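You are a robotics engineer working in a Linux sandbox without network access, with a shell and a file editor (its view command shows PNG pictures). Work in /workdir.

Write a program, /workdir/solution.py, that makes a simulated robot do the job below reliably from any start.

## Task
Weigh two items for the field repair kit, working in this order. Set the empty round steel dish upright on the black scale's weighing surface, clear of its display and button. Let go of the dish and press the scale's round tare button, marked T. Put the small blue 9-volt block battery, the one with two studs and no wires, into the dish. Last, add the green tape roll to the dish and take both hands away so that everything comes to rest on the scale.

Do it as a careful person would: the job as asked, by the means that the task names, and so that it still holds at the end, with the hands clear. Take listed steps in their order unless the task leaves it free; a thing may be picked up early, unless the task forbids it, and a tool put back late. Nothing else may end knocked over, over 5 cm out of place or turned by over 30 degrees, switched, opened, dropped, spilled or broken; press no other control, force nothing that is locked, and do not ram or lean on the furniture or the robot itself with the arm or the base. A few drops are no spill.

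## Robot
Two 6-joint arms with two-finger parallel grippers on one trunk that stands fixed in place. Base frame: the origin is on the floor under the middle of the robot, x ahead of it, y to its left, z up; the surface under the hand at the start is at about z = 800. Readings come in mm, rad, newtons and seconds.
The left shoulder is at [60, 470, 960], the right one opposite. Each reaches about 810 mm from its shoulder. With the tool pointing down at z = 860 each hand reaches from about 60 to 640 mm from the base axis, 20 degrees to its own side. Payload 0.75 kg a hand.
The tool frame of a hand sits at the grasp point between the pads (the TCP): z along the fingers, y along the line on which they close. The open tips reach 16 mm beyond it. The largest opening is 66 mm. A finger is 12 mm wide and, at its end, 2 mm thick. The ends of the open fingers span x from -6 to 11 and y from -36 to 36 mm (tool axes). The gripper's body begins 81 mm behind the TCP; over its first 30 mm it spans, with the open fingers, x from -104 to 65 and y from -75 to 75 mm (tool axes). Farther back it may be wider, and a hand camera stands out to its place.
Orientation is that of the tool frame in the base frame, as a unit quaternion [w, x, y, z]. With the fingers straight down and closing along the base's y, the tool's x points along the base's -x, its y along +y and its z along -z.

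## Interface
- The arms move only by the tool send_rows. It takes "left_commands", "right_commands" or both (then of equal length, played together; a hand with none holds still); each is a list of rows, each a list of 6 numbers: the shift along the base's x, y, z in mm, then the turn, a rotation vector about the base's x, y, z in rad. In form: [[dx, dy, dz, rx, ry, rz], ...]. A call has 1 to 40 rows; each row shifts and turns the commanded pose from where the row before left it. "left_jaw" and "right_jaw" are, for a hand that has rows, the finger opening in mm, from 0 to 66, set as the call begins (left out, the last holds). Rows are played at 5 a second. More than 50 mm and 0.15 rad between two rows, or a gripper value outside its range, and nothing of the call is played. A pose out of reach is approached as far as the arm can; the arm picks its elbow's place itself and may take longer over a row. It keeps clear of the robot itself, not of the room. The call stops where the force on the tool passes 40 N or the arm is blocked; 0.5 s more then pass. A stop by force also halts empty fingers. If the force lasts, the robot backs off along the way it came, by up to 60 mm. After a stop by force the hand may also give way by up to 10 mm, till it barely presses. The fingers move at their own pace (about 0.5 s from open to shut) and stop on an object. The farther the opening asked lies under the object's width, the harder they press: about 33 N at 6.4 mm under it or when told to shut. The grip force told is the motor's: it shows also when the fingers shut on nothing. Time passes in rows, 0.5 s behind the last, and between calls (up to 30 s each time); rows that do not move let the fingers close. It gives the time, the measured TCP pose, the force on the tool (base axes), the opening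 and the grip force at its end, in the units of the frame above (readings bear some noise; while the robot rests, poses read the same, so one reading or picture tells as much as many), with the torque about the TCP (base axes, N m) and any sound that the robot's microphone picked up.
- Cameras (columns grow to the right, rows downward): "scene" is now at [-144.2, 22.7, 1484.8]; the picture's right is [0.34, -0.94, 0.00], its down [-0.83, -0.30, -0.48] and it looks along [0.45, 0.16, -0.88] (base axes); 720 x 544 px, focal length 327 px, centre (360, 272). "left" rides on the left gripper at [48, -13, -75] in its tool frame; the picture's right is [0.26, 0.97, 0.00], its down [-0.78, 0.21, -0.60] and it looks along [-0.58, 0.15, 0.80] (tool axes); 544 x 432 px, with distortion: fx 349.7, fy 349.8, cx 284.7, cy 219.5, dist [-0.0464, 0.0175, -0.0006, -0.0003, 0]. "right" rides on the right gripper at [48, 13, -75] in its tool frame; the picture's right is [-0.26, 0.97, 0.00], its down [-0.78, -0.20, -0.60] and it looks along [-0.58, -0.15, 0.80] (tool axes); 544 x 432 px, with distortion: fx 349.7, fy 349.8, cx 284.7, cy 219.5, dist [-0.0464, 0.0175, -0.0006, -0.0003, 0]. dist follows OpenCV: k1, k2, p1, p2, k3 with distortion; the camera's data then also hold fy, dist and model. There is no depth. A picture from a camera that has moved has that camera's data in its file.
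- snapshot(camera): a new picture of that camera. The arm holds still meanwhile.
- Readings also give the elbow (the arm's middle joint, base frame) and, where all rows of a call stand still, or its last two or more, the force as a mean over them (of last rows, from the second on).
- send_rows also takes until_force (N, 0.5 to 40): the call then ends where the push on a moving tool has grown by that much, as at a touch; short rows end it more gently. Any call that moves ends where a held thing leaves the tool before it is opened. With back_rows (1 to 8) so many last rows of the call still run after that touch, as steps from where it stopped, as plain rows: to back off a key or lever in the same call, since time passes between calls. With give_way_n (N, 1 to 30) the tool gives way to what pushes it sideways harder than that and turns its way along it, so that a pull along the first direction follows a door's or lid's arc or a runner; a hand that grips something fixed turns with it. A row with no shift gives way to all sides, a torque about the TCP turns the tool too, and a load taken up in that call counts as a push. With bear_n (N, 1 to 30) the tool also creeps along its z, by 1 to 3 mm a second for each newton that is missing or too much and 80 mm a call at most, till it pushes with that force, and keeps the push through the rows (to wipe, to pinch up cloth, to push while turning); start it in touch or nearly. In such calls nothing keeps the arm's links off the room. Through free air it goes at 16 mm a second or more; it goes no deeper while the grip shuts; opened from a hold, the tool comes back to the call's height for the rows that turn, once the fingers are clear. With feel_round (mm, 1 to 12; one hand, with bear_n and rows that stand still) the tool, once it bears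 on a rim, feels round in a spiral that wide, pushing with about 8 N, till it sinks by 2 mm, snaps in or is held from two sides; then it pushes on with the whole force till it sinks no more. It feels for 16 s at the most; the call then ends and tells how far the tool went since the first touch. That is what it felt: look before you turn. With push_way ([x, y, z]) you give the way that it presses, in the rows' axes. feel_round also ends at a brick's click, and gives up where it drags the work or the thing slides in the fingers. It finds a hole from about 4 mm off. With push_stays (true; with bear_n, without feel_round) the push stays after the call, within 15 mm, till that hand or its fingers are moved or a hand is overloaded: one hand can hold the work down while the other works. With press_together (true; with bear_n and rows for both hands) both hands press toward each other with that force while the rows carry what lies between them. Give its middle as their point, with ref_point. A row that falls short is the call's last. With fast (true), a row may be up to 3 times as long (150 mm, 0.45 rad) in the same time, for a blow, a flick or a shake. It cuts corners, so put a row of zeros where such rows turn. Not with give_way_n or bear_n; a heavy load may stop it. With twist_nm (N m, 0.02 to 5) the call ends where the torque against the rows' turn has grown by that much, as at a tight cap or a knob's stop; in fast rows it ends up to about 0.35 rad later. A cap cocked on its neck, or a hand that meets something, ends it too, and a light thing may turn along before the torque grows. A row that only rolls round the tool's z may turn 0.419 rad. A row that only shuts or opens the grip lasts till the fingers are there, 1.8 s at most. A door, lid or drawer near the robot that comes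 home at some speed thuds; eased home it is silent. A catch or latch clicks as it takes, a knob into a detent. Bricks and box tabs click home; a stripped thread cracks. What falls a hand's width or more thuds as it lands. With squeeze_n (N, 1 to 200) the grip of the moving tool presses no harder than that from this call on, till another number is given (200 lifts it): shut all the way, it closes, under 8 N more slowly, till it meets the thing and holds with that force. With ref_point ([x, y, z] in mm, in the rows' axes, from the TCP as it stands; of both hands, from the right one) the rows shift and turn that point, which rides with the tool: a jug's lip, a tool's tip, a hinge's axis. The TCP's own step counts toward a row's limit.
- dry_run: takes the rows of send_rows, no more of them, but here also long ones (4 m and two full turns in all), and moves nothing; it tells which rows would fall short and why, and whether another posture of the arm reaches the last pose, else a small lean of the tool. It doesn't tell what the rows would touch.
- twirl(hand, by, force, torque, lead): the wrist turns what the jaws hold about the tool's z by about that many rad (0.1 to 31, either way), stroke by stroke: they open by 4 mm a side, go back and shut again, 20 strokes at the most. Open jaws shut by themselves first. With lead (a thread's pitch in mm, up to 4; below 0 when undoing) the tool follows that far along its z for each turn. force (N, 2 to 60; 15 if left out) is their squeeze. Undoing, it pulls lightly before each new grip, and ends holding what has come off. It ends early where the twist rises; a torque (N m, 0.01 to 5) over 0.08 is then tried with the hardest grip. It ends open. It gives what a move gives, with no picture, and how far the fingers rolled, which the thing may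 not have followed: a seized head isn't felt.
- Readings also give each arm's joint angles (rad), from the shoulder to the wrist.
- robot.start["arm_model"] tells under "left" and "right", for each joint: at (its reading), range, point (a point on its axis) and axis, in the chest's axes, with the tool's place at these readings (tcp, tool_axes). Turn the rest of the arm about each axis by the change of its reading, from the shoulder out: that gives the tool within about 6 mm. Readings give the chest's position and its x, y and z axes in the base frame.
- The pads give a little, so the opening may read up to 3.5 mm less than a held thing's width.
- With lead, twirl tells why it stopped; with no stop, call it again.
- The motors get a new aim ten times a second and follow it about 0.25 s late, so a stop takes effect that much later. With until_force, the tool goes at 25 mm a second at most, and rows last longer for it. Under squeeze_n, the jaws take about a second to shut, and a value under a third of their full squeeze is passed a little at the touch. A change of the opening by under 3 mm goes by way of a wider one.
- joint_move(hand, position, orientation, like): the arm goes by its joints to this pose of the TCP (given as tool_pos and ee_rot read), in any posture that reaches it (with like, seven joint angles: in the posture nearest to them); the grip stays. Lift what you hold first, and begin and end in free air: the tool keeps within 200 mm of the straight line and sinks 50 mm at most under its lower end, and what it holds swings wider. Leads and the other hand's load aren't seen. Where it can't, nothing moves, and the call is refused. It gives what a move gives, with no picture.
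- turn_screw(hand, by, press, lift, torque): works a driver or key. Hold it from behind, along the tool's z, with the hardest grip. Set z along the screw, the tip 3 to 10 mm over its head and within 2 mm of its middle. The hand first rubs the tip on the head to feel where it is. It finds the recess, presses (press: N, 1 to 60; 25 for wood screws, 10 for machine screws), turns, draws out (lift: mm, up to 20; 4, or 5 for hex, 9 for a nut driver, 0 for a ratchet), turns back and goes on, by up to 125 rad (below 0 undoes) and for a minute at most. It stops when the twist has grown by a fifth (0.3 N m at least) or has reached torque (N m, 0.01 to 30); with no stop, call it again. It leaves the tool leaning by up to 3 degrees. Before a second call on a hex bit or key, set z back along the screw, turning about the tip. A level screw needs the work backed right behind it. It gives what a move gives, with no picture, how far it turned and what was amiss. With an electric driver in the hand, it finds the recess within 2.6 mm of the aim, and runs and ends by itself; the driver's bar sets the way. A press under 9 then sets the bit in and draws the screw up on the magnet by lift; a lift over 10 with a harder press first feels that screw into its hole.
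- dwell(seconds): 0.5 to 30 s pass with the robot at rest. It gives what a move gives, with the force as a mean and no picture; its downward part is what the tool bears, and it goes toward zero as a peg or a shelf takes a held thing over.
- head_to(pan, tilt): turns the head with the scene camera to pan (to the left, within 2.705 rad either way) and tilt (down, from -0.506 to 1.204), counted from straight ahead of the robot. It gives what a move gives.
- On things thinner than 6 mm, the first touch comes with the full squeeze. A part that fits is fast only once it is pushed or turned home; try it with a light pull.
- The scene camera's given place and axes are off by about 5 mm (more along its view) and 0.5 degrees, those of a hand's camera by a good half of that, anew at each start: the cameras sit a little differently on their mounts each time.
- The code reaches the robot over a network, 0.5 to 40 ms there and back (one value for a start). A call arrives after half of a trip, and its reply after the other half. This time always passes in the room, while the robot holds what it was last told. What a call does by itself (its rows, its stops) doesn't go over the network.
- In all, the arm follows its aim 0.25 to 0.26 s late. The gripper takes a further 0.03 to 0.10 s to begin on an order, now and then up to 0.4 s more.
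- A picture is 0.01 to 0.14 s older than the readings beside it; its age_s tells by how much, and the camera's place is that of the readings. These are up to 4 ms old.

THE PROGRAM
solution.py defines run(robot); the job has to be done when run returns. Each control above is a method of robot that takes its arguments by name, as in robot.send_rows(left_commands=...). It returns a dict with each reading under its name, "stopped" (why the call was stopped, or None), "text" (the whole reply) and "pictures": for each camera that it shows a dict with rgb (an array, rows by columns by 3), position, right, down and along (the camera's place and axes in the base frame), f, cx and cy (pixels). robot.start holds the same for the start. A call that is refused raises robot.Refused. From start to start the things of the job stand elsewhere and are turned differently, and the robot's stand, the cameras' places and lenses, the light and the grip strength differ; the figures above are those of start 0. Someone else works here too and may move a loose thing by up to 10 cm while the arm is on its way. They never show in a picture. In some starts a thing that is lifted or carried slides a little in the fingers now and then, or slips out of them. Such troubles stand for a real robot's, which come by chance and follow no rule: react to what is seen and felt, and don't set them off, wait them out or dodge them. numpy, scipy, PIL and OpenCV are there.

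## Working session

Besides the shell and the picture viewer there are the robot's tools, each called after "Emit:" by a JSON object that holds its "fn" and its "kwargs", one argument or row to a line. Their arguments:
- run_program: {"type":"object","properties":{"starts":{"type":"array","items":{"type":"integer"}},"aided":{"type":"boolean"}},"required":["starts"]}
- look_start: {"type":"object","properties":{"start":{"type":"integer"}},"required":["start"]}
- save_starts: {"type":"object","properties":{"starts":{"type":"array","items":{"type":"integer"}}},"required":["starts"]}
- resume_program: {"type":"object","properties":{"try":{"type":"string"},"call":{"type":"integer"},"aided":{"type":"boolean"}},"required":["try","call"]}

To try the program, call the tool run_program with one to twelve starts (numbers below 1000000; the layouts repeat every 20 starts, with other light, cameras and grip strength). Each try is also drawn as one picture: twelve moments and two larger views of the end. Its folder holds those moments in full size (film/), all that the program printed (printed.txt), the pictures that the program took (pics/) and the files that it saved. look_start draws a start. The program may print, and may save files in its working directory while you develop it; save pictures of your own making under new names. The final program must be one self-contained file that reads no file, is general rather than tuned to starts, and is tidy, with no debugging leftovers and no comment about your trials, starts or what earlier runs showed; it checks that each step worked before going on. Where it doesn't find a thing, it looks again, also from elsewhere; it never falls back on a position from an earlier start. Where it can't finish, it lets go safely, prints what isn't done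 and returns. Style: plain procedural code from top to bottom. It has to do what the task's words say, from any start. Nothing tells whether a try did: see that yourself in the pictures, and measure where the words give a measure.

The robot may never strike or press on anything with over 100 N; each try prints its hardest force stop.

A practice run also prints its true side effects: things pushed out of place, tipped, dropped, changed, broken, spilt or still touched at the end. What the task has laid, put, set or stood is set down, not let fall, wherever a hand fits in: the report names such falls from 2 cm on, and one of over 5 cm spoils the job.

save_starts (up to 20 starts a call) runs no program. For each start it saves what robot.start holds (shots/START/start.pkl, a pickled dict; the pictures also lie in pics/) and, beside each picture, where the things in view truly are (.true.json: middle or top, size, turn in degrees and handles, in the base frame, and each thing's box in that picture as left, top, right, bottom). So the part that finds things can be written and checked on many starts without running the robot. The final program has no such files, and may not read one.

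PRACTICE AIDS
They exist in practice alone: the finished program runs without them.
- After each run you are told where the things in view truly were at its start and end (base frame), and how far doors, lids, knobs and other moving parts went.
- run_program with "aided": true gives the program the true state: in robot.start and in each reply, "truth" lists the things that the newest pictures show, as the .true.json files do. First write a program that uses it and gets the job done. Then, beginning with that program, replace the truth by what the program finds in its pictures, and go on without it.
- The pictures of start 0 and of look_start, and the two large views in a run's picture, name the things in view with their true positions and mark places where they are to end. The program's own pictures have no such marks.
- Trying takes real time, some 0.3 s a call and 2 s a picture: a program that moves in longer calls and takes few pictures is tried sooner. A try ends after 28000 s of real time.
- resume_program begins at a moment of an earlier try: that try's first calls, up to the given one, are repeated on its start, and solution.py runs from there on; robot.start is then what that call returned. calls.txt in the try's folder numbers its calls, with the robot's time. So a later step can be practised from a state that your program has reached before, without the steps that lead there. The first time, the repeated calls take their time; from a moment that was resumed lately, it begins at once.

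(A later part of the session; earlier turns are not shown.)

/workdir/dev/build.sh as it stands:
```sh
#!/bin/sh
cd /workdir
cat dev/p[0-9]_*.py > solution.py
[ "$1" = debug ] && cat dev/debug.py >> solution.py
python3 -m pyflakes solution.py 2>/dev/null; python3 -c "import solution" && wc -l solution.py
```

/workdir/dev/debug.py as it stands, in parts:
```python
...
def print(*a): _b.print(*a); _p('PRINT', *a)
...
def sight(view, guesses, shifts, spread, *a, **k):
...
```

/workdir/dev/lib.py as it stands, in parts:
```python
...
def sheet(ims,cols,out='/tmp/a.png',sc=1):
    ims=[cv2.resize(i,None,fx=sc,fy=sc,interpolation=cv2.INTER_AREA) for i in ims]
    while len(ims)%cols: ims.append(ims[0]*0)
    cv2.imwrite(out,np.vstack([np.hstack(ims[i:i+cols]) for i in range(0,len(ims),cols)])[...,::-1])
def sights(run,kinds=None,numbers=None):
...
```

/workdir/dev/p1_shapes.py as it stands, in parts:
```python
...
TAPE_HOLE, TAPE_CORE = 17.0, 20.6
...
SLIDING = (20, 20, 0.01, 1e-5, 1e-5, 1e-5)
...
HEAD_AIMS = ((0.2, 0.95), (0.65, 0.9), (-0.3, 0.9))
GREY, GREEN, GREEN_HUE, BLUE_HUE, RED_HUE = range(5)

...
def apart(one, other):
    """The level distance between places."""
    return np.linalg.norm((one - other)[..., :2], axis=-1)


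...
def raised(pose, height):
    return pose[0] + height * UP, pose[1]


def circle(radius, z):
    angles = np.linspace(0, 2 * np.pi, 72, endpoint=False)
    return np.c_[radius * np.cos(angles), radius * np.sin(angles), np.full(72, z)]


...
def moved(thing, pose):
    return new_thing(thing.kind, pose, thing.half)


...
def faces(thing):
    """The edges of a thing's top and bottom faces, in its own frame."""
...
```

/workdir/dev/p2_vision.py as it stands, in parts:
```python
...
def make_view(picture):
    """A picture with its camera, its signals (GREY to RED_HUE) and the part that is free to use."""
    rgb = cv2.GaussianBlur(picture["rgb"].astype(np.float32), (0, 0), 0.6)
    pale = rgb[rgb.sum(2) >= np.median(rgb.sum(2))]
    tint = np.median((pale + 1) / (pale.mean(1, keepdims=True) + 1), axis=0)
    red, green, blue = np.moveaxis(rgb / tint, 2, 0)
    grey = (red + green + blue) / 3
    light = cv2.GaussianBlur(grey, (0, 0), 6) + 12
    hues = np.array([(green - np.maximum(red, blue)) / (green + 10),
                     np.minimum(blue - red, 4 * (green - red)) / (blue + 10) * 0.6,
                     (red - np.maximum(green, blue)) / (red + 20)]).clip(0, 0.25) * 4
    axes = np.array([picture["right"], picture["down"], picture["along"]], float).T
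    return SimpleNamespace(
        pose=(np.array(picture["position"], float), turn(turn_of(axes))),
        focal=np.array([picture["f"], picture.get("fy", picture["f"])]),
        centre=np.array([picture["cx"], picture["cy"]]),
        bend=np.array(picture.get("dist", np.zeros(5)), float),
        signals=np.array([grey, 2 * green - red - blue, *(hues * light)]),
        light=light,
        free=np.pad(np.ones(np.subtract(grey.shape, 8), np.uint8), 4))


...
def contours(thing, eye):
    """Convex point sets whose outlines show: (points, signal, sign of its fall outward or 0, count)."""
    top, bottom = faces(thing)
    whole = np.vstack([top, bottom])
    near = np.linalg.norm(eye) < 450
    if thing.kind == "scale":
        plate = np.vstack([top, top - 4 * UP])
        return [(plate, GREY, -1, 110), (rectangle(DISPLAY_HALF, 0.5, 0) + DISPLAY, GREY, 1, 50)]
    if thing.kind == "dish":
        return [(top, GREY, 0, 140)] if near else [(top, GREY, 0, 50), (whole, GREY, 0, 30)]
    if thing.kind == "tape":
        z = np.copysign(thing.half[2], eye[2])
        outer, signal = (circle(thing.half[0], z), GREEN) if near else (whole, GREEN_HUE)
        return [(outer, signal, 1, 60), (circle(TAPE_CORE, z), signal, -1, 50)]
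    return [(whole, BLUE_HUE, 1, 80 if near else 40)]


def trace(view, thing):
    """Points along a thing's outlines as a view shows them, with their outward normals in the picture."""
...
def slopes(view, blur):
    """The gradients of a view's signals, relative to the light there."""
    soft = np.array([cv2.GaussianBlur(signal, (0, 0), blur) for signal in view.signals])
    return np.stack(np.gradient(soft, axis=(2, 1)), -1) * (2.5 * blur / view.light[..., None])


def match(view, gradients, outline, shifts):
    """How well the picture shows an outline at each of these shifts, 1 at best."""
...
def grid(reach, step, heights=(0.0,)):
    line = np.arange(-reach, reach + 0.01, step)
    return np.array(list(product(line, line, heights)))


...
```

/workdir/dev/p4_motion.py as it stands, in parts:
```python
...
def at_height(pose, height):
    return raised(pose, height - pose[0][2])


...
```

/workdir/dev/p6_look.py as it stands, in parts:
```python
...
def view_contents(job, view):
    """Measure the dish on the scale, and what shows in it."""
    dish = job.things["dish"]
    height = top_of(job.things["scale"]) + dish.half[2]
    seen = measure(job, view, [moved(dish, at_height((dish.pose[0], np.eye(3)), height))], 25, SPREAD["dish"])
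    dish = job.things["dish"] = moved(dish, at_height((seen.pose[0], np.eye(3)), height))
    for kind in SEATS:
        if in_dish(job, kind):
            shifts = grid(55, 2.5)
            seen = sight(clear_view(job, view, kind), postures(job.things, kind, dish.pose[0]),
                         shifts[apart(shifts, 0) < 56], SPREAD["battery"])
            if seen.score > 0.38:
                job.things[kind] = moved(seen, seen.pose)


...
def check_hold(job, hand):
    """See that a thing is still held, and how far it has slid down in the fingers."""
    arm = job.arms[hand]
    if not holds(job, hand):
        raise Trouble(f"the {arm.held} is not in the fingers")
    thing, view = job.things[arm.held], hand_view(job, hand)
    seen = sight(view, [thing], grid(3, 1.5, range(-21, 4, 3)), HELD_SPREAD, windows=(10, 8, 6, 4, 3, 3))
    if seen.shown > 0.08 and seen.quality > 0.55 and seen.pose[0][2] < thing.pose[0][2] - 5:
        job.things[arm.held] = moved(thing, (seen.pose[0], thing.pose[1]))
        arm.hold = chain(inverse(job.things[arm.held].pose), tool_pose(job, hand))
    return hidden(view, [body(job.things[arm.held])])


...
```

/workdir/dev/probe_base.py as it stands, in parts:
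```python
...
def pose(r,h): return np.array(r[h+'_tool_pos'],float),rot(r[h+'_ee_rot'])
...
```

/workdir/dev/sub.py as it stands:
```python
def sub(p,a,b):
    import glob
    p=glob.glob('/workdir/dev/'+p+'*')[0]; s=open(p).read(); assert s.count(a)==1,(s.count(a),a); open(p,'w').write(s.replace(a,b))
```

```bash
cd /workdir; grep -n "" runs/010_start5/debug.txt | grep -A32 'SEE 42' | cut -c1-200; cat > /tmp/a.py <<'E'
exec(open('/workdir/dev/lib.py').read())
ims=[]
for run,ns in (('010_start5',[3,25,43,44]),('010_start6',[3,35]),('010_start9',[17,24])):
    for S in sights('/workdir/runs/'+run,None,ns):
        ims.append(cv2.imread(glob.glob(f'/workdir/runs/{run}/see{S.n:03d}*')[0])[...,::-1])
sheet(ims,4,sc=.75)
E
python3 /tmp/a.py
```

```text
342:SEE 42 #211 right tape p[297.5  17.8 909.7] d[ 0.4 -0.4 -0.8] r[0.3 0.3 0.1] half[30.9 30.9  9.5] s0.25 q0.62 v0.45 true [303.0, 12.0, 910.0] tilt 1 err[-5.5  5.8 -0.3]
343:  #212 t329.2 r n12 d[  92.1 -151.5   -0.1] got[  89.6 -147.6    6.6] p[410.9, -143.5, 928.4] F[14.0, 13.8, 0.4] w12.6 g32.2   
344:  #213 t330.0 r n1 d[ 2.5 -3.9 -6.7] got[ 3.  -5.2 -4.6] p[413.9, -148.7, 923.8] F[11.3, 11.2, 0.1] w12.6 g32.5   
345:CHECK_HOLD right
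346:SEE 43 #214 right tape p[ 398.4 -126.8  895. ] d[  0.1  -1.  -17.3] r[ 0.9 -0.5  0.2] half[30.9 30.9  9.5] s0.30 q0.45 v0.53 true [403.0, -131.0, 912.0] tilt 1 err[ -4.6   4.2 -17. ]
347:CHECK_DISH .
348:SEE 44 #214 right dish p[ 407.5 -145.6  838.5] d[21.4 -1.2  0. ] r[-0. -0.  0.] half[75. 75. 21.] s0.40 q0.61 v0.16 true [395.0, -149.0, 839.0] tilt 0 err[12.5  3.4 -0.5]
349:PRINT Trying again, as the dish is not where it was.
350:  #215 t331.5 r n3 d[0. 0. 0.] got[-0.1 -0.2  0. ] p[413.8, -148.9, 923.8] F[10.5, 11.0, 0.2] w12.6 g32.8   
351:PUT right .
352:CARRY right .
353:CHECK_HOLD right
354:SEE 45 #216 right tape p[ 398.4 -127.   894.4] d[  0.1  -1.  -18. ] r[ 0.6 -0.6  0.3] half[30.9 30.9  9.5] s0.31 q0.41 v0.52 true [402.0, -132.0, 912.0] tilt 1 err[ -3.6   5.  -17.6]
355:  #217 t334.7 r n12 d[-93.5 152.2   0. ] got[-90.7 148.3  10.2] p[323.1, -0.6, 934.0] F[-9.4, -17.7, -3.9] w12.6 g32.6   
356:  #218 t335.4 r n1 d[ -2.8   3.9 -10.2] got[-3.2  4.  -8.9] p[319.9, 3.4, 925.1] F[-9.1, -17.8, -3.1] w12.6 g33.0   
357:CHECK_HOLD right
358:SEE 46 #219 right tape p[295.9  16.7 913.3] d[ 0.4 -0.5 -0.7] r[ 0.1  0.4 -0.2] half[30.9 30.9  9.5] s0.24 q0.60 v0.45 true [302.0, 11.0, 913.0] tilt 0 err[-6.1  5.7  0.3]
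359:  #220 t338.6 r n12 d[  0.4  -0.1 -94.3] got[ -0.9   2.1 -91.7] p[319.0, 5.5, 833.4] F[2.6, 1.7, 5.5] w12.6 g33.5   
360:  #221 t339.4 r n1 d[ 1.3 -2.2 -2.6] got[-0.5 -0.5 -3.1] p[318.5, 5.0, 830.3] F[1.4, 2.8, 5.7] w12.6 g33.1   
361:LET_GO right
362:  #222 t341.5 r n8 d[0. 0. 0.] got[ 1.6  0.1 -8.6] p[320.1, 5.1, 821.7] F[1.7, 2.9, 9.3] w12.6 g33.0 {'bear_n': 3, 'push_way': [0, 0, -1]}  
363:  #223 t343.7 r n8 d[0. 0. 0.] got[ 0.   0.  -0.1] p[320.1, 5.1, 821.6] F[1.3, 2.8, 8.6] w12.5 g33.0 {'bear_n': 3, 'push_way': [0, 0, -1]}  
364:  #224 t345.2 r n4 d[0. 0. 0.] got[-0.4 -1.  -2.6] p[319.7, 4.1, 819.0] F[-3.9, -7.7, 3.7] w27.9 g0.3 {'right_jaw': 28.0}  
365:  #225 t346.4 r n3 d[ 0.   0.  96.2] got[-1.3 -3.5 73.4] p[318.4, 0.6, 892.4] F[0.4, 0.9, -6.9] w27.8 g0.1   
366:  #226 t347.1 r n1 d[ 1.3  3.5 22.8] got[ 3.5  3.6 23.5] p[321.9, 4.2, 915.9] F[1.2, 2.7, -6.7] w27.8 g0.1   
367:NEXT_STEP
368:SURVEY
369:  #227 t351.1 r n17 d[ -18.6 -566.6  114.3] got[ -19.7 -559.4  137.8] p[302.2, -555.2, 1053.7] F[-8.2, 4.0, -7.6] w27.8 g0.1   
370:  #228 t352.6 r n4 d[0. 0. 0.] got[ 0.2 -1.9  0.3] p[302.4, -557.1, 1054.0] F[-8.0, 3.4, -5.4] w65.7 g0.1 {'right_jaw': 66.0}  
371:   scene sc[ 373 -144  808]s0.66 di[ 387 -143  838]e[-8  6 -1]s0.72 ba[ 346 -161  853]e[-8  5 -3]s0.62 ta[294  15 809]e[-6  5  0]s0.87
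372:VIEW_SCALE right
373:  #231 t361.5 r n12 d[-50.4 410.5  -0.5] got[-49.3 407.4  -4.2] p[253.2, -149.8, 1050.0] F[-6.1, -10.0, -6.7] w65.7 g0.0   
374:LOOK right scale
```

View /tmp/a.png

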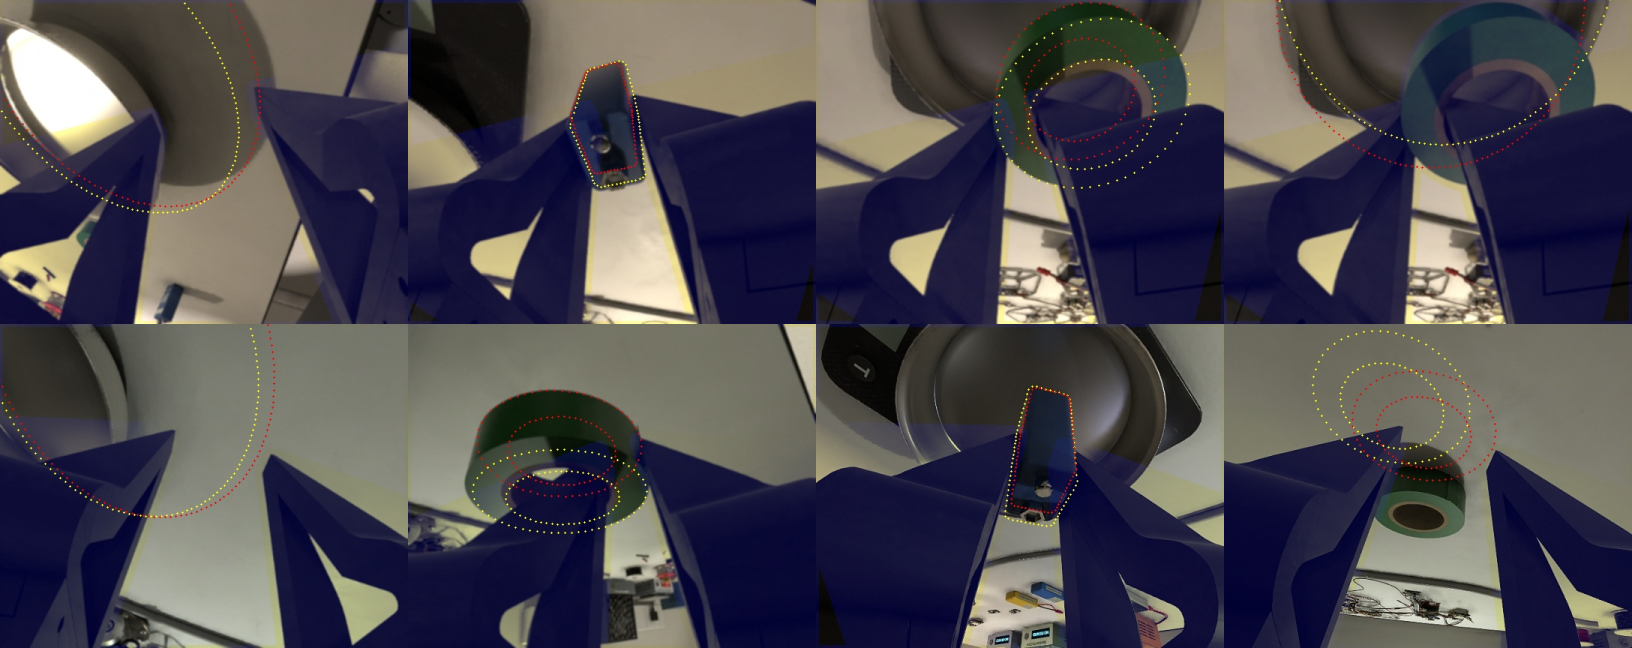

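```bash
cd /workdir; cat > /tmp/a.py <<'E'
exec(open('/workdir/dev/lib.py').read())
import re,pickle
out=[]
for run in sorted(glob.glob('/workdir/runs/00[89]_*')+glob.glob('/workdir/runs/010*')):
    L=open(run+'/debug.txt').read().split('\n')
    ns=[int(L[i+1].split()[1]) for i,l in enumerate(L) if l.startswith('CHECK_DISH') and L[i+1].startswith('SEE')]
    if not ns: continue
    for S in sights(run,None,ns):
        g=S.guesses[0]; o=[]
        s=sight(S.view,[g],grid(7.5,2.5),SLIDING,windows=(6,4,3,3))
        for a in np.arange(8)*np.pi/4:
            for r in (35,70):
                t=sight(S.view,[moved(g,(g.pose[0]+r*np.array([np.cos(a),np.sin(a),0]),g.pose[1]))],grid(7.5,2.5),SLIDING,windows=(6,4,3,3))
                if t.shown>.12:o.append((t.quality,t.score))
        o=np.array(o)
        print(run[-11:],S.n,f'v{s.shown:.2f} q{s.quality:.2f} s{s.score:.2f} d{s.pose[0]-g.pose[0]} moved q',(np.sort(o[:,0])[-4:]*100).astype(int),'s',(np.sort(o[:,1])[-4:]*100).astype(int))
E
python3 /tmp/a.py
```

```text
/008_start3 14 v0.29 q0.98 s0.61 d[-4.9 -5.3  0. ] moved q [31 48 72 73] s [19 25 31 34]
/008_start3 26 v0.21 q1.00 s0.47 d[-3.5  2.   0. ] moved q [43 44 46 47] s [18 20 21 22]
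/009_start2 19 v0.23 q0.66 s0.52 d[ 6.4  2.1 -0. ] moved q [38 39 39 43] s [29 33 34 35]
/009_start2 31 v0.22 q1.00 s0.46 d[ 1.1 -2.8  0. ] moved q [31 39 39 59] s [18 21 25 37]
/009_start4 20 v0.39 q0.79 s0.61 d[-4.   1.6 -0. ] moved q [35 41 63 64] s [27 29 32 39]
/009_start4 34 v0.16 q0.74 s0.47 d[-7.2 -4.5 -0. ] moved q [25 28 52 68] s [14 17 29 31]
/009_start4 41 v0.19 q1.00 s0.49 d[-4.7 -3.9 -0. ] moved q [46 47 48 81] s [21 24 24 35]
/009_start4 48 v0.16 q0.83 s0.44 d[-6.8 -6.  -0. ] moved q [21 27 64 66] s [12 17 30 33]
/009_start5 26 v0.42 q0.78 s0.67 d[0.4 0.3 0. ] moved q [27 31 52 73] s [23 26 27 33]
/009_start6 14 v0.38 q0.72 s0.65 d[-1.5  0.1  0. ] moved q [33 39 42 44] s [19 19 31 35]
/009_start7 23 v0.21 q0.74 s0.45 d[7.4 0.7 0. ] moved q [32 33 40 40] s [26 28 31 33]
/009_start7 36 v0.20 q0.79 s0.48 d[ 2.7  2.1 -0. ] moved q [32 36 39 42] s [13 14 16 23]
/009_start8 25 v0.26 q0.59 s0.46 d[6.9 5.6 0. ] moved q [33 34 35 37] s [25 30 31 35]
/009_start8 37 v0.21 q0.87 s0.51 d[ 2.5 -5.1 -0. ] moved q [37 40 47 47] s [17 23 25 26]
010_start10 23 v0.30 q0.72 s0.60 d[3.8 0.  0. ] moved q [32 33 36 52] s [25 28 32 34]
010_start10 40 v0.22 q0.84 s0.46 d[-1.3 -0.2  0. ] moved q [27 33 55 60] s [19 21 21 34]
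010_start11 23 v0.24 q0.91 s0.60 d[2.1 1.9 0. ] moved q [30 32 34 36] s [20 27 30 32]
010_start11 40 v0.18 q0.68 s0.43 d[-2.2 -2.2  0. ] moved q [32 37 38 47] s [17 18 20 30]
010_start12 23 v0.22 q0.63 s0.49 d[5.4 5.4 0. ] moved q [42 42 45 53] s [22 30 35 36]
010_start12 40 v0.18 q0.76 s0.43 d[ 5.2 -2.7 -0. ] moved q [47 50 50 52] s [18 21 22 25]
/010_start5 27 v0.46 q0.74 s0.69 d[4.3 3.8 0. ] moved q [36 39 40 49] s [22 24 24 26]
/010_start5 44 v0.16 q0.87 s0.34 d[5.7 1.7 0. ] moved q [32 38 39 55] s [22 28 30 31]
/010_start5 54 v0.16 q0.94 s0.44 d[2.9 0.2 0. ] moved q [35 38 39 41] s [25 25 25 30]
/010_start6 20 v0.42 q0.85 s0.69 d[ 0.3 -4.4  0. ] moved q [35 43 48 49] s [17 18 31 34]
/010_start6 37 v0.26 q0.86 s0.54 d[ 6.   3.9 -0. ] moved q [33 39 44 55] s [17 23 26 31]
/010_start9 18 v0.33 q0.59 s0.64 d[-1.1  1.4  0. ] moved q [32 34 49 76] s [22 29 31 36]
/010_start9 34 v0.17 q0.88 s0.42 d[ 3.3  2.9 -0. ] moved q [29 34 43 57] s [22 23 27 36]
```

```bash
cd /workdir; cat > /tmp/b.py <<'E'
exec(open('/workdir/dev/lib.py').read())
import re,pickle
_c=contours
def c2(thing,eye):
    if thing.kind=='tape':
        top,bottom=faces(thing)
        return [(np.vstack([top,bottom]),MODE,1,60),(circle(TAPE_CORE,thing.half[2]),MODE,-1,50)]
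    return _c(thing,eye)
R={}
for run in sorted(glob.glob('/workdir/runs/010*')):
    L=open(run+'/debug.txt').read().split('\n')
    ns=[int(L[i+1].split()[1]) for i,l in enumerate(L) if l.startswith('CHECK_HOLD') and L[i+1].startswith('SEE')]
    for S in sights(run,None,ns):
        g=S.guesses[0]
        for name,contours,MODE in (('a',_c,0),('g',c2,GREEN),('h',c2,GREEN_HUE)):
            if name!='a' and g.kind!='tape': continue
            row=[]
            for dz in (0,8,15):
                G=moved(g,raised(g.pose,dz))
                # score only
                sh=grid(3,1.5,np.arange(-21,4,1.5)); sc=match(S.view,slopes(S.view,4),trace(S.view,G),sh)
                row.append(sh[sc.argmax(),2]+dz)
                if dz==0: near=sc[sh[:,2]>-4].max(); best=sc.max()
            R.setdefault((g.kind,name),[]).append(row+[near,best])
for k,v in R.items():
    v=np.array(v); print(k); 
    for c in v.T[:3]: print('  ',c.round().astype(int))
    print('  ',(v[:,3]*100).astype(int)); print('  ',(v[:,4]*100).astype(int))
E
python3 /tmp/b.py
```

```text
('dish', 'a')
   [-10  -3  -4  -6  -9 -16   3  -6  -3  -3 -21 -21]
   [-10 -10  -4  -6  -2 -13   8  -8  -1  -4   0   5]
   [ 0 -4 -4 -6 -6 -6  6  4 -2 -4  0  4]
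   [31 39 28 44 23 36 21 31 47 52 38 38]
   [36 39 29 44 25 40 21 32 47 52 39 40]
('battery', 'a')
   [ 3  3  3 -4  3 -2  0  0  2  3 -4 -4  0 -2  0 -3 -3 -4 -9  2 -2 -3 -4 -4 -9]
   [ 4  4  5 -4  5 -1 -1  0  0  4 -6 -6  0 -2  0 -4 -2 -2 -8  2 -2 -2 -4 -4 -8]
   [ 3  3  4 -4  4 -2 -2  0  2  3 -4 -4  0 -4  2 -3 -3 -4  3 14 -2 -3 -4 -4 -6]
   [44 47 45 56 56 50 45 49 40 53 56 53 59 41 56 57 57 54 34 54 44 61 53 42 56]
   [44 47 45 59 56 50 45 49 40 53 59 56 59 41 56 57 57 57 35 54 44 61 54 44 62]
('tape', 'a')
   [  0  -2  -2  -2 -21   0   0   0   2 -21   0  -2  -2  -2 -21   0   0  -2  -2 -15  -2  -2   2   0  -3   2  -2 -21 -18 -16   0 -16]
   [  0  -2  -1  -1  -1   0   0   0   2 -13  -1  -1  -1  -1  -1  -1  -1  -1  -1  -1  -1  -1   0  -1  -2   0  -1 -13 -13  -2   0 -13]
   [ 2 -2 -2 -2  0  0  0  0  2 -3  0 -2 -2 -2 -2  0  0 -2 -2 -2 -2 -2  0  0 -3  0 -2 -3  2  0  0  0]
   [44 51 61 28 26 43 41 56 27 17 41 41 52 26 24 43 43 51 32 34 34 31 33 38 46 48 50 12  7 21 31 21]
   [44 51 61 28 30 43 41 56 27 30 41 41 52 26 28 43 43 51 32 34 34 31 33 38 46 48 50 20 25 22 31 45]
('tape', 'g')
   [-2 -2  0 -2 -2  0  0  0  2  3  0  0  0 -2 -2  0  0 -2 -2 -2 -2 -2 -2  0 -3  2  0  0  0  2  0  2]
   [-2 -1  0 -1 -1  0  0  0  2  4 -1 -1 -1 -1 -1 -1 -1 -2 -1 -1 -1 -1 -2 -1 -2  0 -1  0  0 -1 -1  0]
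   [-3 -2  0 -2 -2  0  0  0  2  3  0  0  0 -2 -2  0  0 -2 -2  0  0 -2 -2  0 -3  0 -2  0  0  2  0  0]
   [45 51 56 37 53 48 45 48 31 48 46 43 44 39 51 46 41 43 40 58 58 41 41 61 49 48 54 32 38 38 49 62]
   [45 51 56 37 53 48 45 48 31 48 46 43 44 39 51 46 41 43 40 58 58 41 41 61 49 48 54 32 38 38 49 62]
('tape', 'h')
   [ 2  0  0 -2  0  0  0  0  2  3  0  0  0 -2 -2  0  0  2 -2  0  0 -2  2  0 -2  2  0  0  0  2  0  2]
   [ 0 -1  0 -1  0  0  0  0  2  2 -1 -1 -1 -1 -1 -1 -1  2 -1 -1 -1 -1  0 -1  0  0 -1  0  0  2 -1  0]
   [ 2  0  0 -2 -2  0  0  0  2  3  0  0  0 -2 -2  0  0  2 -2  0  0 -2  2  0  0  2  0  0  0  2  0  2]
   [63 62 68 60 69 65 65 66 51 63 65 63 63 61 66 66 60 59 62 70 70 63 63 70 64 67 70 53 52 57 67 72]
   [63 62 68 60 69 65 65 66 51 63 65 63 63 61 66 66 60 59 62 70 70 63 63 70 64 67 70 53 52 57 67 72]
```

```bash
cd /workdir; cat > /tmp/b.py <<'E'
exec(open('/workdir/dev/lib.py').read())
import re,pickle
_c=contours
def c2(thing,eye):
    if thing.kind=='tape':
        top,bottom=faces(thing)
        return [(np.vstack([top,bottom]),MODE,1,60),(circle(TAPE_CORE,thing.half[2]),MODE,-1,50)]
    return _c(thing,eye)
for run in sorted(glob.glob('/workdir/runs/009*')+glob.glob('/workdir/runs/010*')):
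    L=open(run+'/debug.txt').read().split('\n')
    ns=[int(L[i+1].split()[1]) for i,l in enumerate(L) if l.startswith('CHECK_HOLD') and L[i+1].startswith('SEE')]
    for S in sights(run,['tape']):
        if S.n in ns: continue
        a=S.args; o=''
        contours=_c; s0=sight(S.view,S.guesses,a['shifts'],a['spread'],*a['a'],**a['k'])
        contours=c2
        for MODE in (GREEN,GREEN_HUE):
            s=sight(S.view,S.guesses,a['shifts'],a['spread'],*a['a'],**a['k'])
            o+=f' | s{s.score:.2f} q{s.quality:.2f} {s.pose[0]-s0.pose[0]}'
        print(run[-7:],S.n,f"{np.linalg.norm(S.view.pose[0]-s0.pose[0]):.0f} s{s0.score:.2f} q{s0.quality:.2f} dz{s0.pose[0][2]-s0.guess.pose[0][2]:.1f}",o)
E
python3 /tmp/b.py
```

```text
_start2 24 221 s0.77 q0.99 dz2.5  | s0.70 q0.93 [ 0.4 -0.1 -0.6] | s0.87 q0.97 [ 0.1 -0.1 -0. ]
_start2 25 128 s0.58 q0.92 dz-0.2  | s0.55 q0.87 [ 0.1  0.  -0.2] | s0.78 q0.96 [ 0.1  0.  -0.1]
_start2 29 221 s0.74 q1.00 dz3.2  | s0.68 q0.90 [ 0.3  0.2 -0.6] | s0.86 q0.98 [ 0.2  0.1 -0.3]
_start2 30 127 s0.62 q0.99 dz1.1  | s0.58 q0.88 [ 0.1  0.1 -0.1] | s0.76 q0.94 [ 0.1  0.  -0.1]
_start2 35 345 s0.83 q1.00 dz0.0  | s0.71 q0.80 [ 0.3  0.1 -0. ] | s0.82 q0.83 [ 0.1  0.4 -0. ]
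_start4 25 220 s0.75 q1.00 dz4.6  | s0.69 q0.91 [ 0.6  0.2 -0.8] | s0.88 q0.98 [ 0.3  0.1 -0.1]
_start4 26 127 s0.67 q1.00 dz-1.4  | s0.63 q0.90 [ 0.1 -0.1 -0.1] | s0.77 q0.94 [ 0. -0.  0.]
_start4 27 125 s0.65 q1.00 dz0.1  | s0.59 q0.88 [ 0.1 -0.1 -0.1] | s0.76 q0.95 [ 0.  -0.   0.1]
_start4 31 216 s0.77 q1.00 dz1.2  | s0.68 q0.89 [ 0.2  0.2 -0.4] | s0.87 q0.98 [ 0.2  0.2 -0.2]
_start4 32 120 s0.64 q0.97 dz0.8  | s0.58 q0.90 [ 0.1  0.2 -0.2] | s0.74 q0.96 [ 0.1  0.1 -0.1]
_start4 33 119 s0.69 q0.98 dz2.1  | s0.61 q0.88 [ 0.1  0.2 -0.1] | s0.77 q0.94 [ 0.1  0.1 -0. ]
_start4 38 214 s0.81 q1.00 dz0.7  | s0.74 q0.89 [ 0.3  0.1 -0.6] | s0.89 q0.94 [ 0.2  0.  -0.2]
_start4 39 125 s0.73 q1.00 dz1.1  | s0.67 q0.92 [ 0.2  0.2 -0.3] | s0.81 q0.95 [ 0.1  0.1 -0.2]
_start4 40 121 s0.66 q0.99 dz2.6  | s0.58 q0.83 [ 0.2  0.1 -0.1] | s0.74 q0.90 [ 0.1  0.1 -0.1]
_start4 45 217 s0.76 q1.00 dz1.6  | s0.65 q0.89 [ 0.4  0.3 -0.8] | s0.85 q0.97 [ 0.3  0.2 -0.4]
_start4 46 120 s0.64 q1.00 dz0.8  | s0.56 q0.93 [ 0.1  0.2 -0.2] | s0.75 q0.97 [ 0.1  0.1 -0.1]
_start4 47 123 s0.64 q0.99 dz1.6  | s0.58 q0.88 [ 0.1  0.2 -0.2] | s0.74 q0.94 [ 0.1  0.1 -0.1]
_start4 52 353 s0.83 q1.00 dz0.0  | s0.68 q0.80 [0.2 0.  0. ] | s0.81 q0.76 [0.1 0.4 0. ]
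_start5 34 215 s0.77 q1.00 dz-0.2  | s0.71 q0.90 [ 0.3 -0.  -0.6] | s0.89 q0.97 [ 0.2 -0.1 -0.1]
_start5 35 122 s0.71 q0.96 dz-0.2  | s0.65 q0.88 [ 0.  -0.1  0. ] | s0.78 q0.92 [-0.1  0.   0.2]
_start6 22 226 s0.77 q1.00 dz1.3  | s0.71 q0.89 [ 0.5  0.2 -0.7] | s0.89 q0.98 [ 0.2  0.1 -0.3]
_start6 23 129 s0.65 q0.98 dz-0.0  | s0.60 q0.86 [ 0.1 -0.  -0. ] | s0.77 q0.95 [-0.   0.   0.1]
_start7 28 211 s0.77 q1.00 dz4.1  | s0.76 q0.90 [ 0.4 -0.  -0.7] | s0.89 q0.96 [ 0.1 -0.  -0.1]
_start7 29 124 s0.69 q1.00 dz-0.5  | s0.67 q0.93 [ 0. -0.  0.] | s0.79 q0.97 [-0.1 -0.   0.2]
_start7 30 123 s0.69 q0.99 dz0.3  | s0.66 q0.94 [ 0.  -0.  -0.1] | s0.78 q0.95 [-0.1 -0.   0.2]
_start7 34 207 s0.80 q1.00 dz3.9  | s0.72 q0.90 [ 0.1  0.3 -0.4] | s0.85 q0.98 [ 0.1  0.2 -0.1]
_start7 35 116 s0.69 q0.99 dz0.6  | s0.59 q0.82 [ 0.   0.1 -0.2] | s0.76 q0.93 [ 0.   0.1 -0.1]
_start7 40 342 s0.86 q1.00 dz0.0  | s0.73 q0.85 [ 0.2 -0.  -0. ] | s0.83 q0.89 [-0.   0.2 -0. ]
_start8 30 215 s0.79 q1.00 dz0.5  | s0.75 q0.88 [ 0.2 -0.1 -0.4] | s0.88 q0.95 [-0.   0.   0.3]
_start8 31 122 s0.74 q1.00 dz-0.1  | s0.66 q0.90 [ 0.1 -0.1 -0. ] | s0.79 q0.95 [-0.1  0.   0.4]
_start8 35 215 s0.80 q1.00 dz4.3  | s0.73 q0.91 [ 0.1  0.2 -0.2] | s0.87 q0.99 [ 0.  -0.   0.1]
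_start8 36 125 s0.63 q0.92 dz2.1  | s0.56 q0.84 [-0.1 -0.  -0. ] | s0.78 q0.93 [-0.1 -0.2  0.2]
_start8 41 347 s0.87 q1.00 dz0.0  | s0.75 q0.82 [ 0.3  0.  -0. ] | s0.85 q0.85 [ 0.   0.2 -0. ]
start10 28 211 s0.71 q1.00 dz5.0  | s0.72 q0.90 [ 0.4  0.  -0.7] | s0.84 q0.91 [ 0.2 -0.  -0.2]
start10 29 121 s0.68 q0.99 dz2.1  | s0.67 q0.97 [ 0.1 -0.1 -0.1] | s0.79 q1.00 [ 0.  -0.   0.1]
start10 36 225 s0.67 q0.98 dz0.6  | s0.59 q0.89 [ 0.3  0.2 -0.4] | s0.86 q0.99 [ 0.2  0.1 -0.2]
start10 37 124 s0.57 q0.95 dz2.1  | s0.49 q0.83 [ 0.2  0.2 -0.3] | s0.69 q0.92 [ 0.1  0.1 -0.2]
start10 44 348 s0.82 q1.00 dz0.0  | s0.65 q0.78 [ 0.3  0.1 -0. ] | s0.79 q0.79 [ 0.2  0.4 -0. ]
start11 28 229 s0.76 q1.00 dz-0.6  | s0.71 q0.90 [ 0.3  0.  -0.5] | s0.89 q0.97 [0.1 0.  0. ]
start11 29 128 s0.64 q0.99 dz-0.0  | s0.56 q0.86 [ 0.1  0.1 -0.1] | s0.76 q0.96 [0. 0. 0.]
start11 36 213 s0.68 q0.99 dz3.1  | s0.62 q0.93 [ 0.4  0.3 -0.6] | s0.85 q0.99 [ 0.3  0.2 -0.3]
start11 37 122 s0.63 q0.99 dz-0.9  | s0.60 q0.94 [ 0.   0.1 -0.1] | s0.76 q0.97 [-0.  -0.1  0.1]
start11 44 332 s0.84 q1.00 dz0.0  | s0.69 q0.80 [ 0.2 -0.   0. ] | s0.79 q0.83 [-0.2  0.2  0. ]
start12 28 215 s0.76 q1.00 dz-1.8  | s0.71 q0.89 [ 0.3  0.1 -0.5] | s0.88 q0.99 [ 0.2  0.  -0.4]
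start12 29 128 s0.66 q0.99 dz0.1  | s0.60 q0.88 [ 0.2  0.1 -0.2] | s0.79 q0.97 [ 0.   0.  -0.1]
start12 36 213 s0.81 q1.00 dz3.0  | s0.74 q0.93 [ 0.1  0.3 -0.4] | s0.88 q0.99 [ 0.1  0.2 -0.2]
start12 37 124 s0.63 q0.97 dz0.0  | s0.55 q0.89 [ 0.1  0.1 -0. ] | s0.75 q0.97 [-0.   0.   0.1]
start12 44 343 s0.87 q0.92 dz0.0  | s0.75 q0.82 [ 0.3 -0.1  0. ] | s0.84 q0.86 [-0.1  0.   0. ]
_start5 32 212 s0.75 q1.00 dz-0.4  | s0.68 q0.87 [ 0.4  0.  -0.8] | s0.87 q0.94 [ 0.2 -0.  -0.2]
_start5 33 126 s0.65 q0.98 dz-0.2  | s0.56 q0.86 [ 0.2  0.  -0.2] | s0.77 q0.95 [ 0.1  0.  -0.1]
_start5 40 217 s0.72 q1.00 dz4.7  | s0.69 q0.89 [ 0.3  0.3 -0.6] | s0.86 q0.97 [0.1 0.1 0. ]
_start5 41 121 s0.65 q1.00 dz1.3  | s0.58 q0.93 [ 0.   0.1 -0. ] | s0.76 q0.95 [-0.  -0.   0.1]
_start5 50 212 s0.74 q1.00 dz4.9  | s0.72 q0.89 [ 0.3  0.  -0.6] | s0.86 q0.97 [ 0.1  0.  -0.1]
_start5 51 123 s0.67 q1.00 dz1.0  | s0.61 q0.92 [ 0.   0.1 -0.1] | s0.75 q0.97 [ 0.  -0.   0.1]
_start5 58 359 s0.84 q0.97 dz0.0  | s0.73 q0.86 [ 0.4 -0.   0. ] | s0.85 q0.70 [0.  0.6 0. ]
_start6 25 228 s0.76 q1.00 dz0.8  | s0.72 q0.89 [ 0.4  0.1 -0.7] | s0.89 q0.96 [ 0.2  0.  -0.1]
_start6 26 128 s0.64 q0.97 dz1.1  | s0.59 q0.86 [ 0.2 -0.  -0.2] | s0.76 q0.94 [ 0.1 -0.  -0. ]
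_start6 33 217 s0.65 q0.93 dz3.4  | s0.63 q0.87 [ 0.4  0.5 -0.5] | s0.85 q1.00 [ 0.3  0.3 -0.3]
_start6 34 120 s0.39 q0.64 dz0.5  | s0.42 q0.69 [ 0.1  0.  -0.1] | s0.71 q0.93 [ 0.   0.1 -0.1]
_start6 41 346 s0.85 q1.00 dz0.0  | s0.72 q0.85 [ 0.4  0.  -0. ] | s0.84 q0.90 [ 0.1  0.  -0. ]
_start9 23 220 s0.54 q0.92 dz0.6  | s0.56 q0.91 [ 0.3  0.1 -0.3] | s0.82 q0.98 [0. 0. 0.]
_start9 24 124 s0.02 q0.05 dz0.2  | s0.02 q0.05 [ 0.3 -5.1 -0. ] | s0.03 q0.06 [-0.4 -4.5 -0. ]
_start9 29 218 s0.54 q0.92 dz0.5  | s0.58 q0.94 [ 0.3  0.1 -0.3] | s0.83 q0.99 [ 0.3  0.  -0.3]
_start9 30 121 s0.51 q0.92 dz-0.8  | s0.50 q0.89 [ 0.2 -0.  -0.2] | s0.72 q0.97 [ 0.   0.1 -0.1]
_start9 38 339 s0.86 q1.00 dz0.0  | s0.74 q0.85 [ 0.3 -0.   0. ] | s0.83 q0.85 [-0.1  0.1 -0. ]
```

```bash
cd /workdir; cat > /tmp/e.py <<'E'
exec(open('dev/sub.py').read())
sub('p1_','GREY, GREEN, GREEN_HUE, BLUE_HUE, RED_HUE = range(5)','GREY, GREEN_HUE, BLUE_HUE, RED_HUE = range(4)')
sub('p2_','np.array([grey, 2 * green - red - blue, *(hues * light)])','np.array([grey, *(hues * light)])')
sub('p2_','''        z = np.copysign(thing.half[2], eye[2])
        outer, signal = (circle(thing.half[0], z), GREEN) if near else (whole, GREEN_HUE)
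        return [(outer, signal, 1, 60), (circle(TAPE_CORE, z), signal, -1, 50)]
''','''        return [(whole, GREEN_HUE, 1, 60), (circle(TAPE_CORE, np.copysign(thing.half[2], eye[2])), GREEN_HUE, -1, 50)]
''')
sub('p6_','''    if seen.shown > 0.08 and seen.quality > 0.55 and seen.pose[0][2] < thing.pose[0][2] - 5:
        job.things[arm.held] = moved(thing, (seen.pose[0], thing.pose[1]))
''','''    if seen.shown > 0.08 and seen.quality > 0.55 and seen.pose[0][2] < thing.pose[0][2] - 7:
        job.things[arm.held] = moved(thing, at_height(thing.pose, seen.pose[0][2]))
''')
sub('p6_','''    dish = job.things["dish"]
    seen = sight(view, [dish], grid(20, 2.5), SLIDING)
    if seen.shown > 0.12 and (seen.quality < 0.5 or apart(seen.pose[0], dish.pose[0]) > 16):
''','''    seen = sight(view, [job.things["dish"]], grid(10, 2.5), SLIDING, windows=(6, 4, 3, 3))
    if seen.shown > 0.12 and (seen.quality < 0.5 or seen.score < 0.28):
''')
E
python3 /tmp/e.py; dev/build.sh debug
```

```text
1184 solution.py
```

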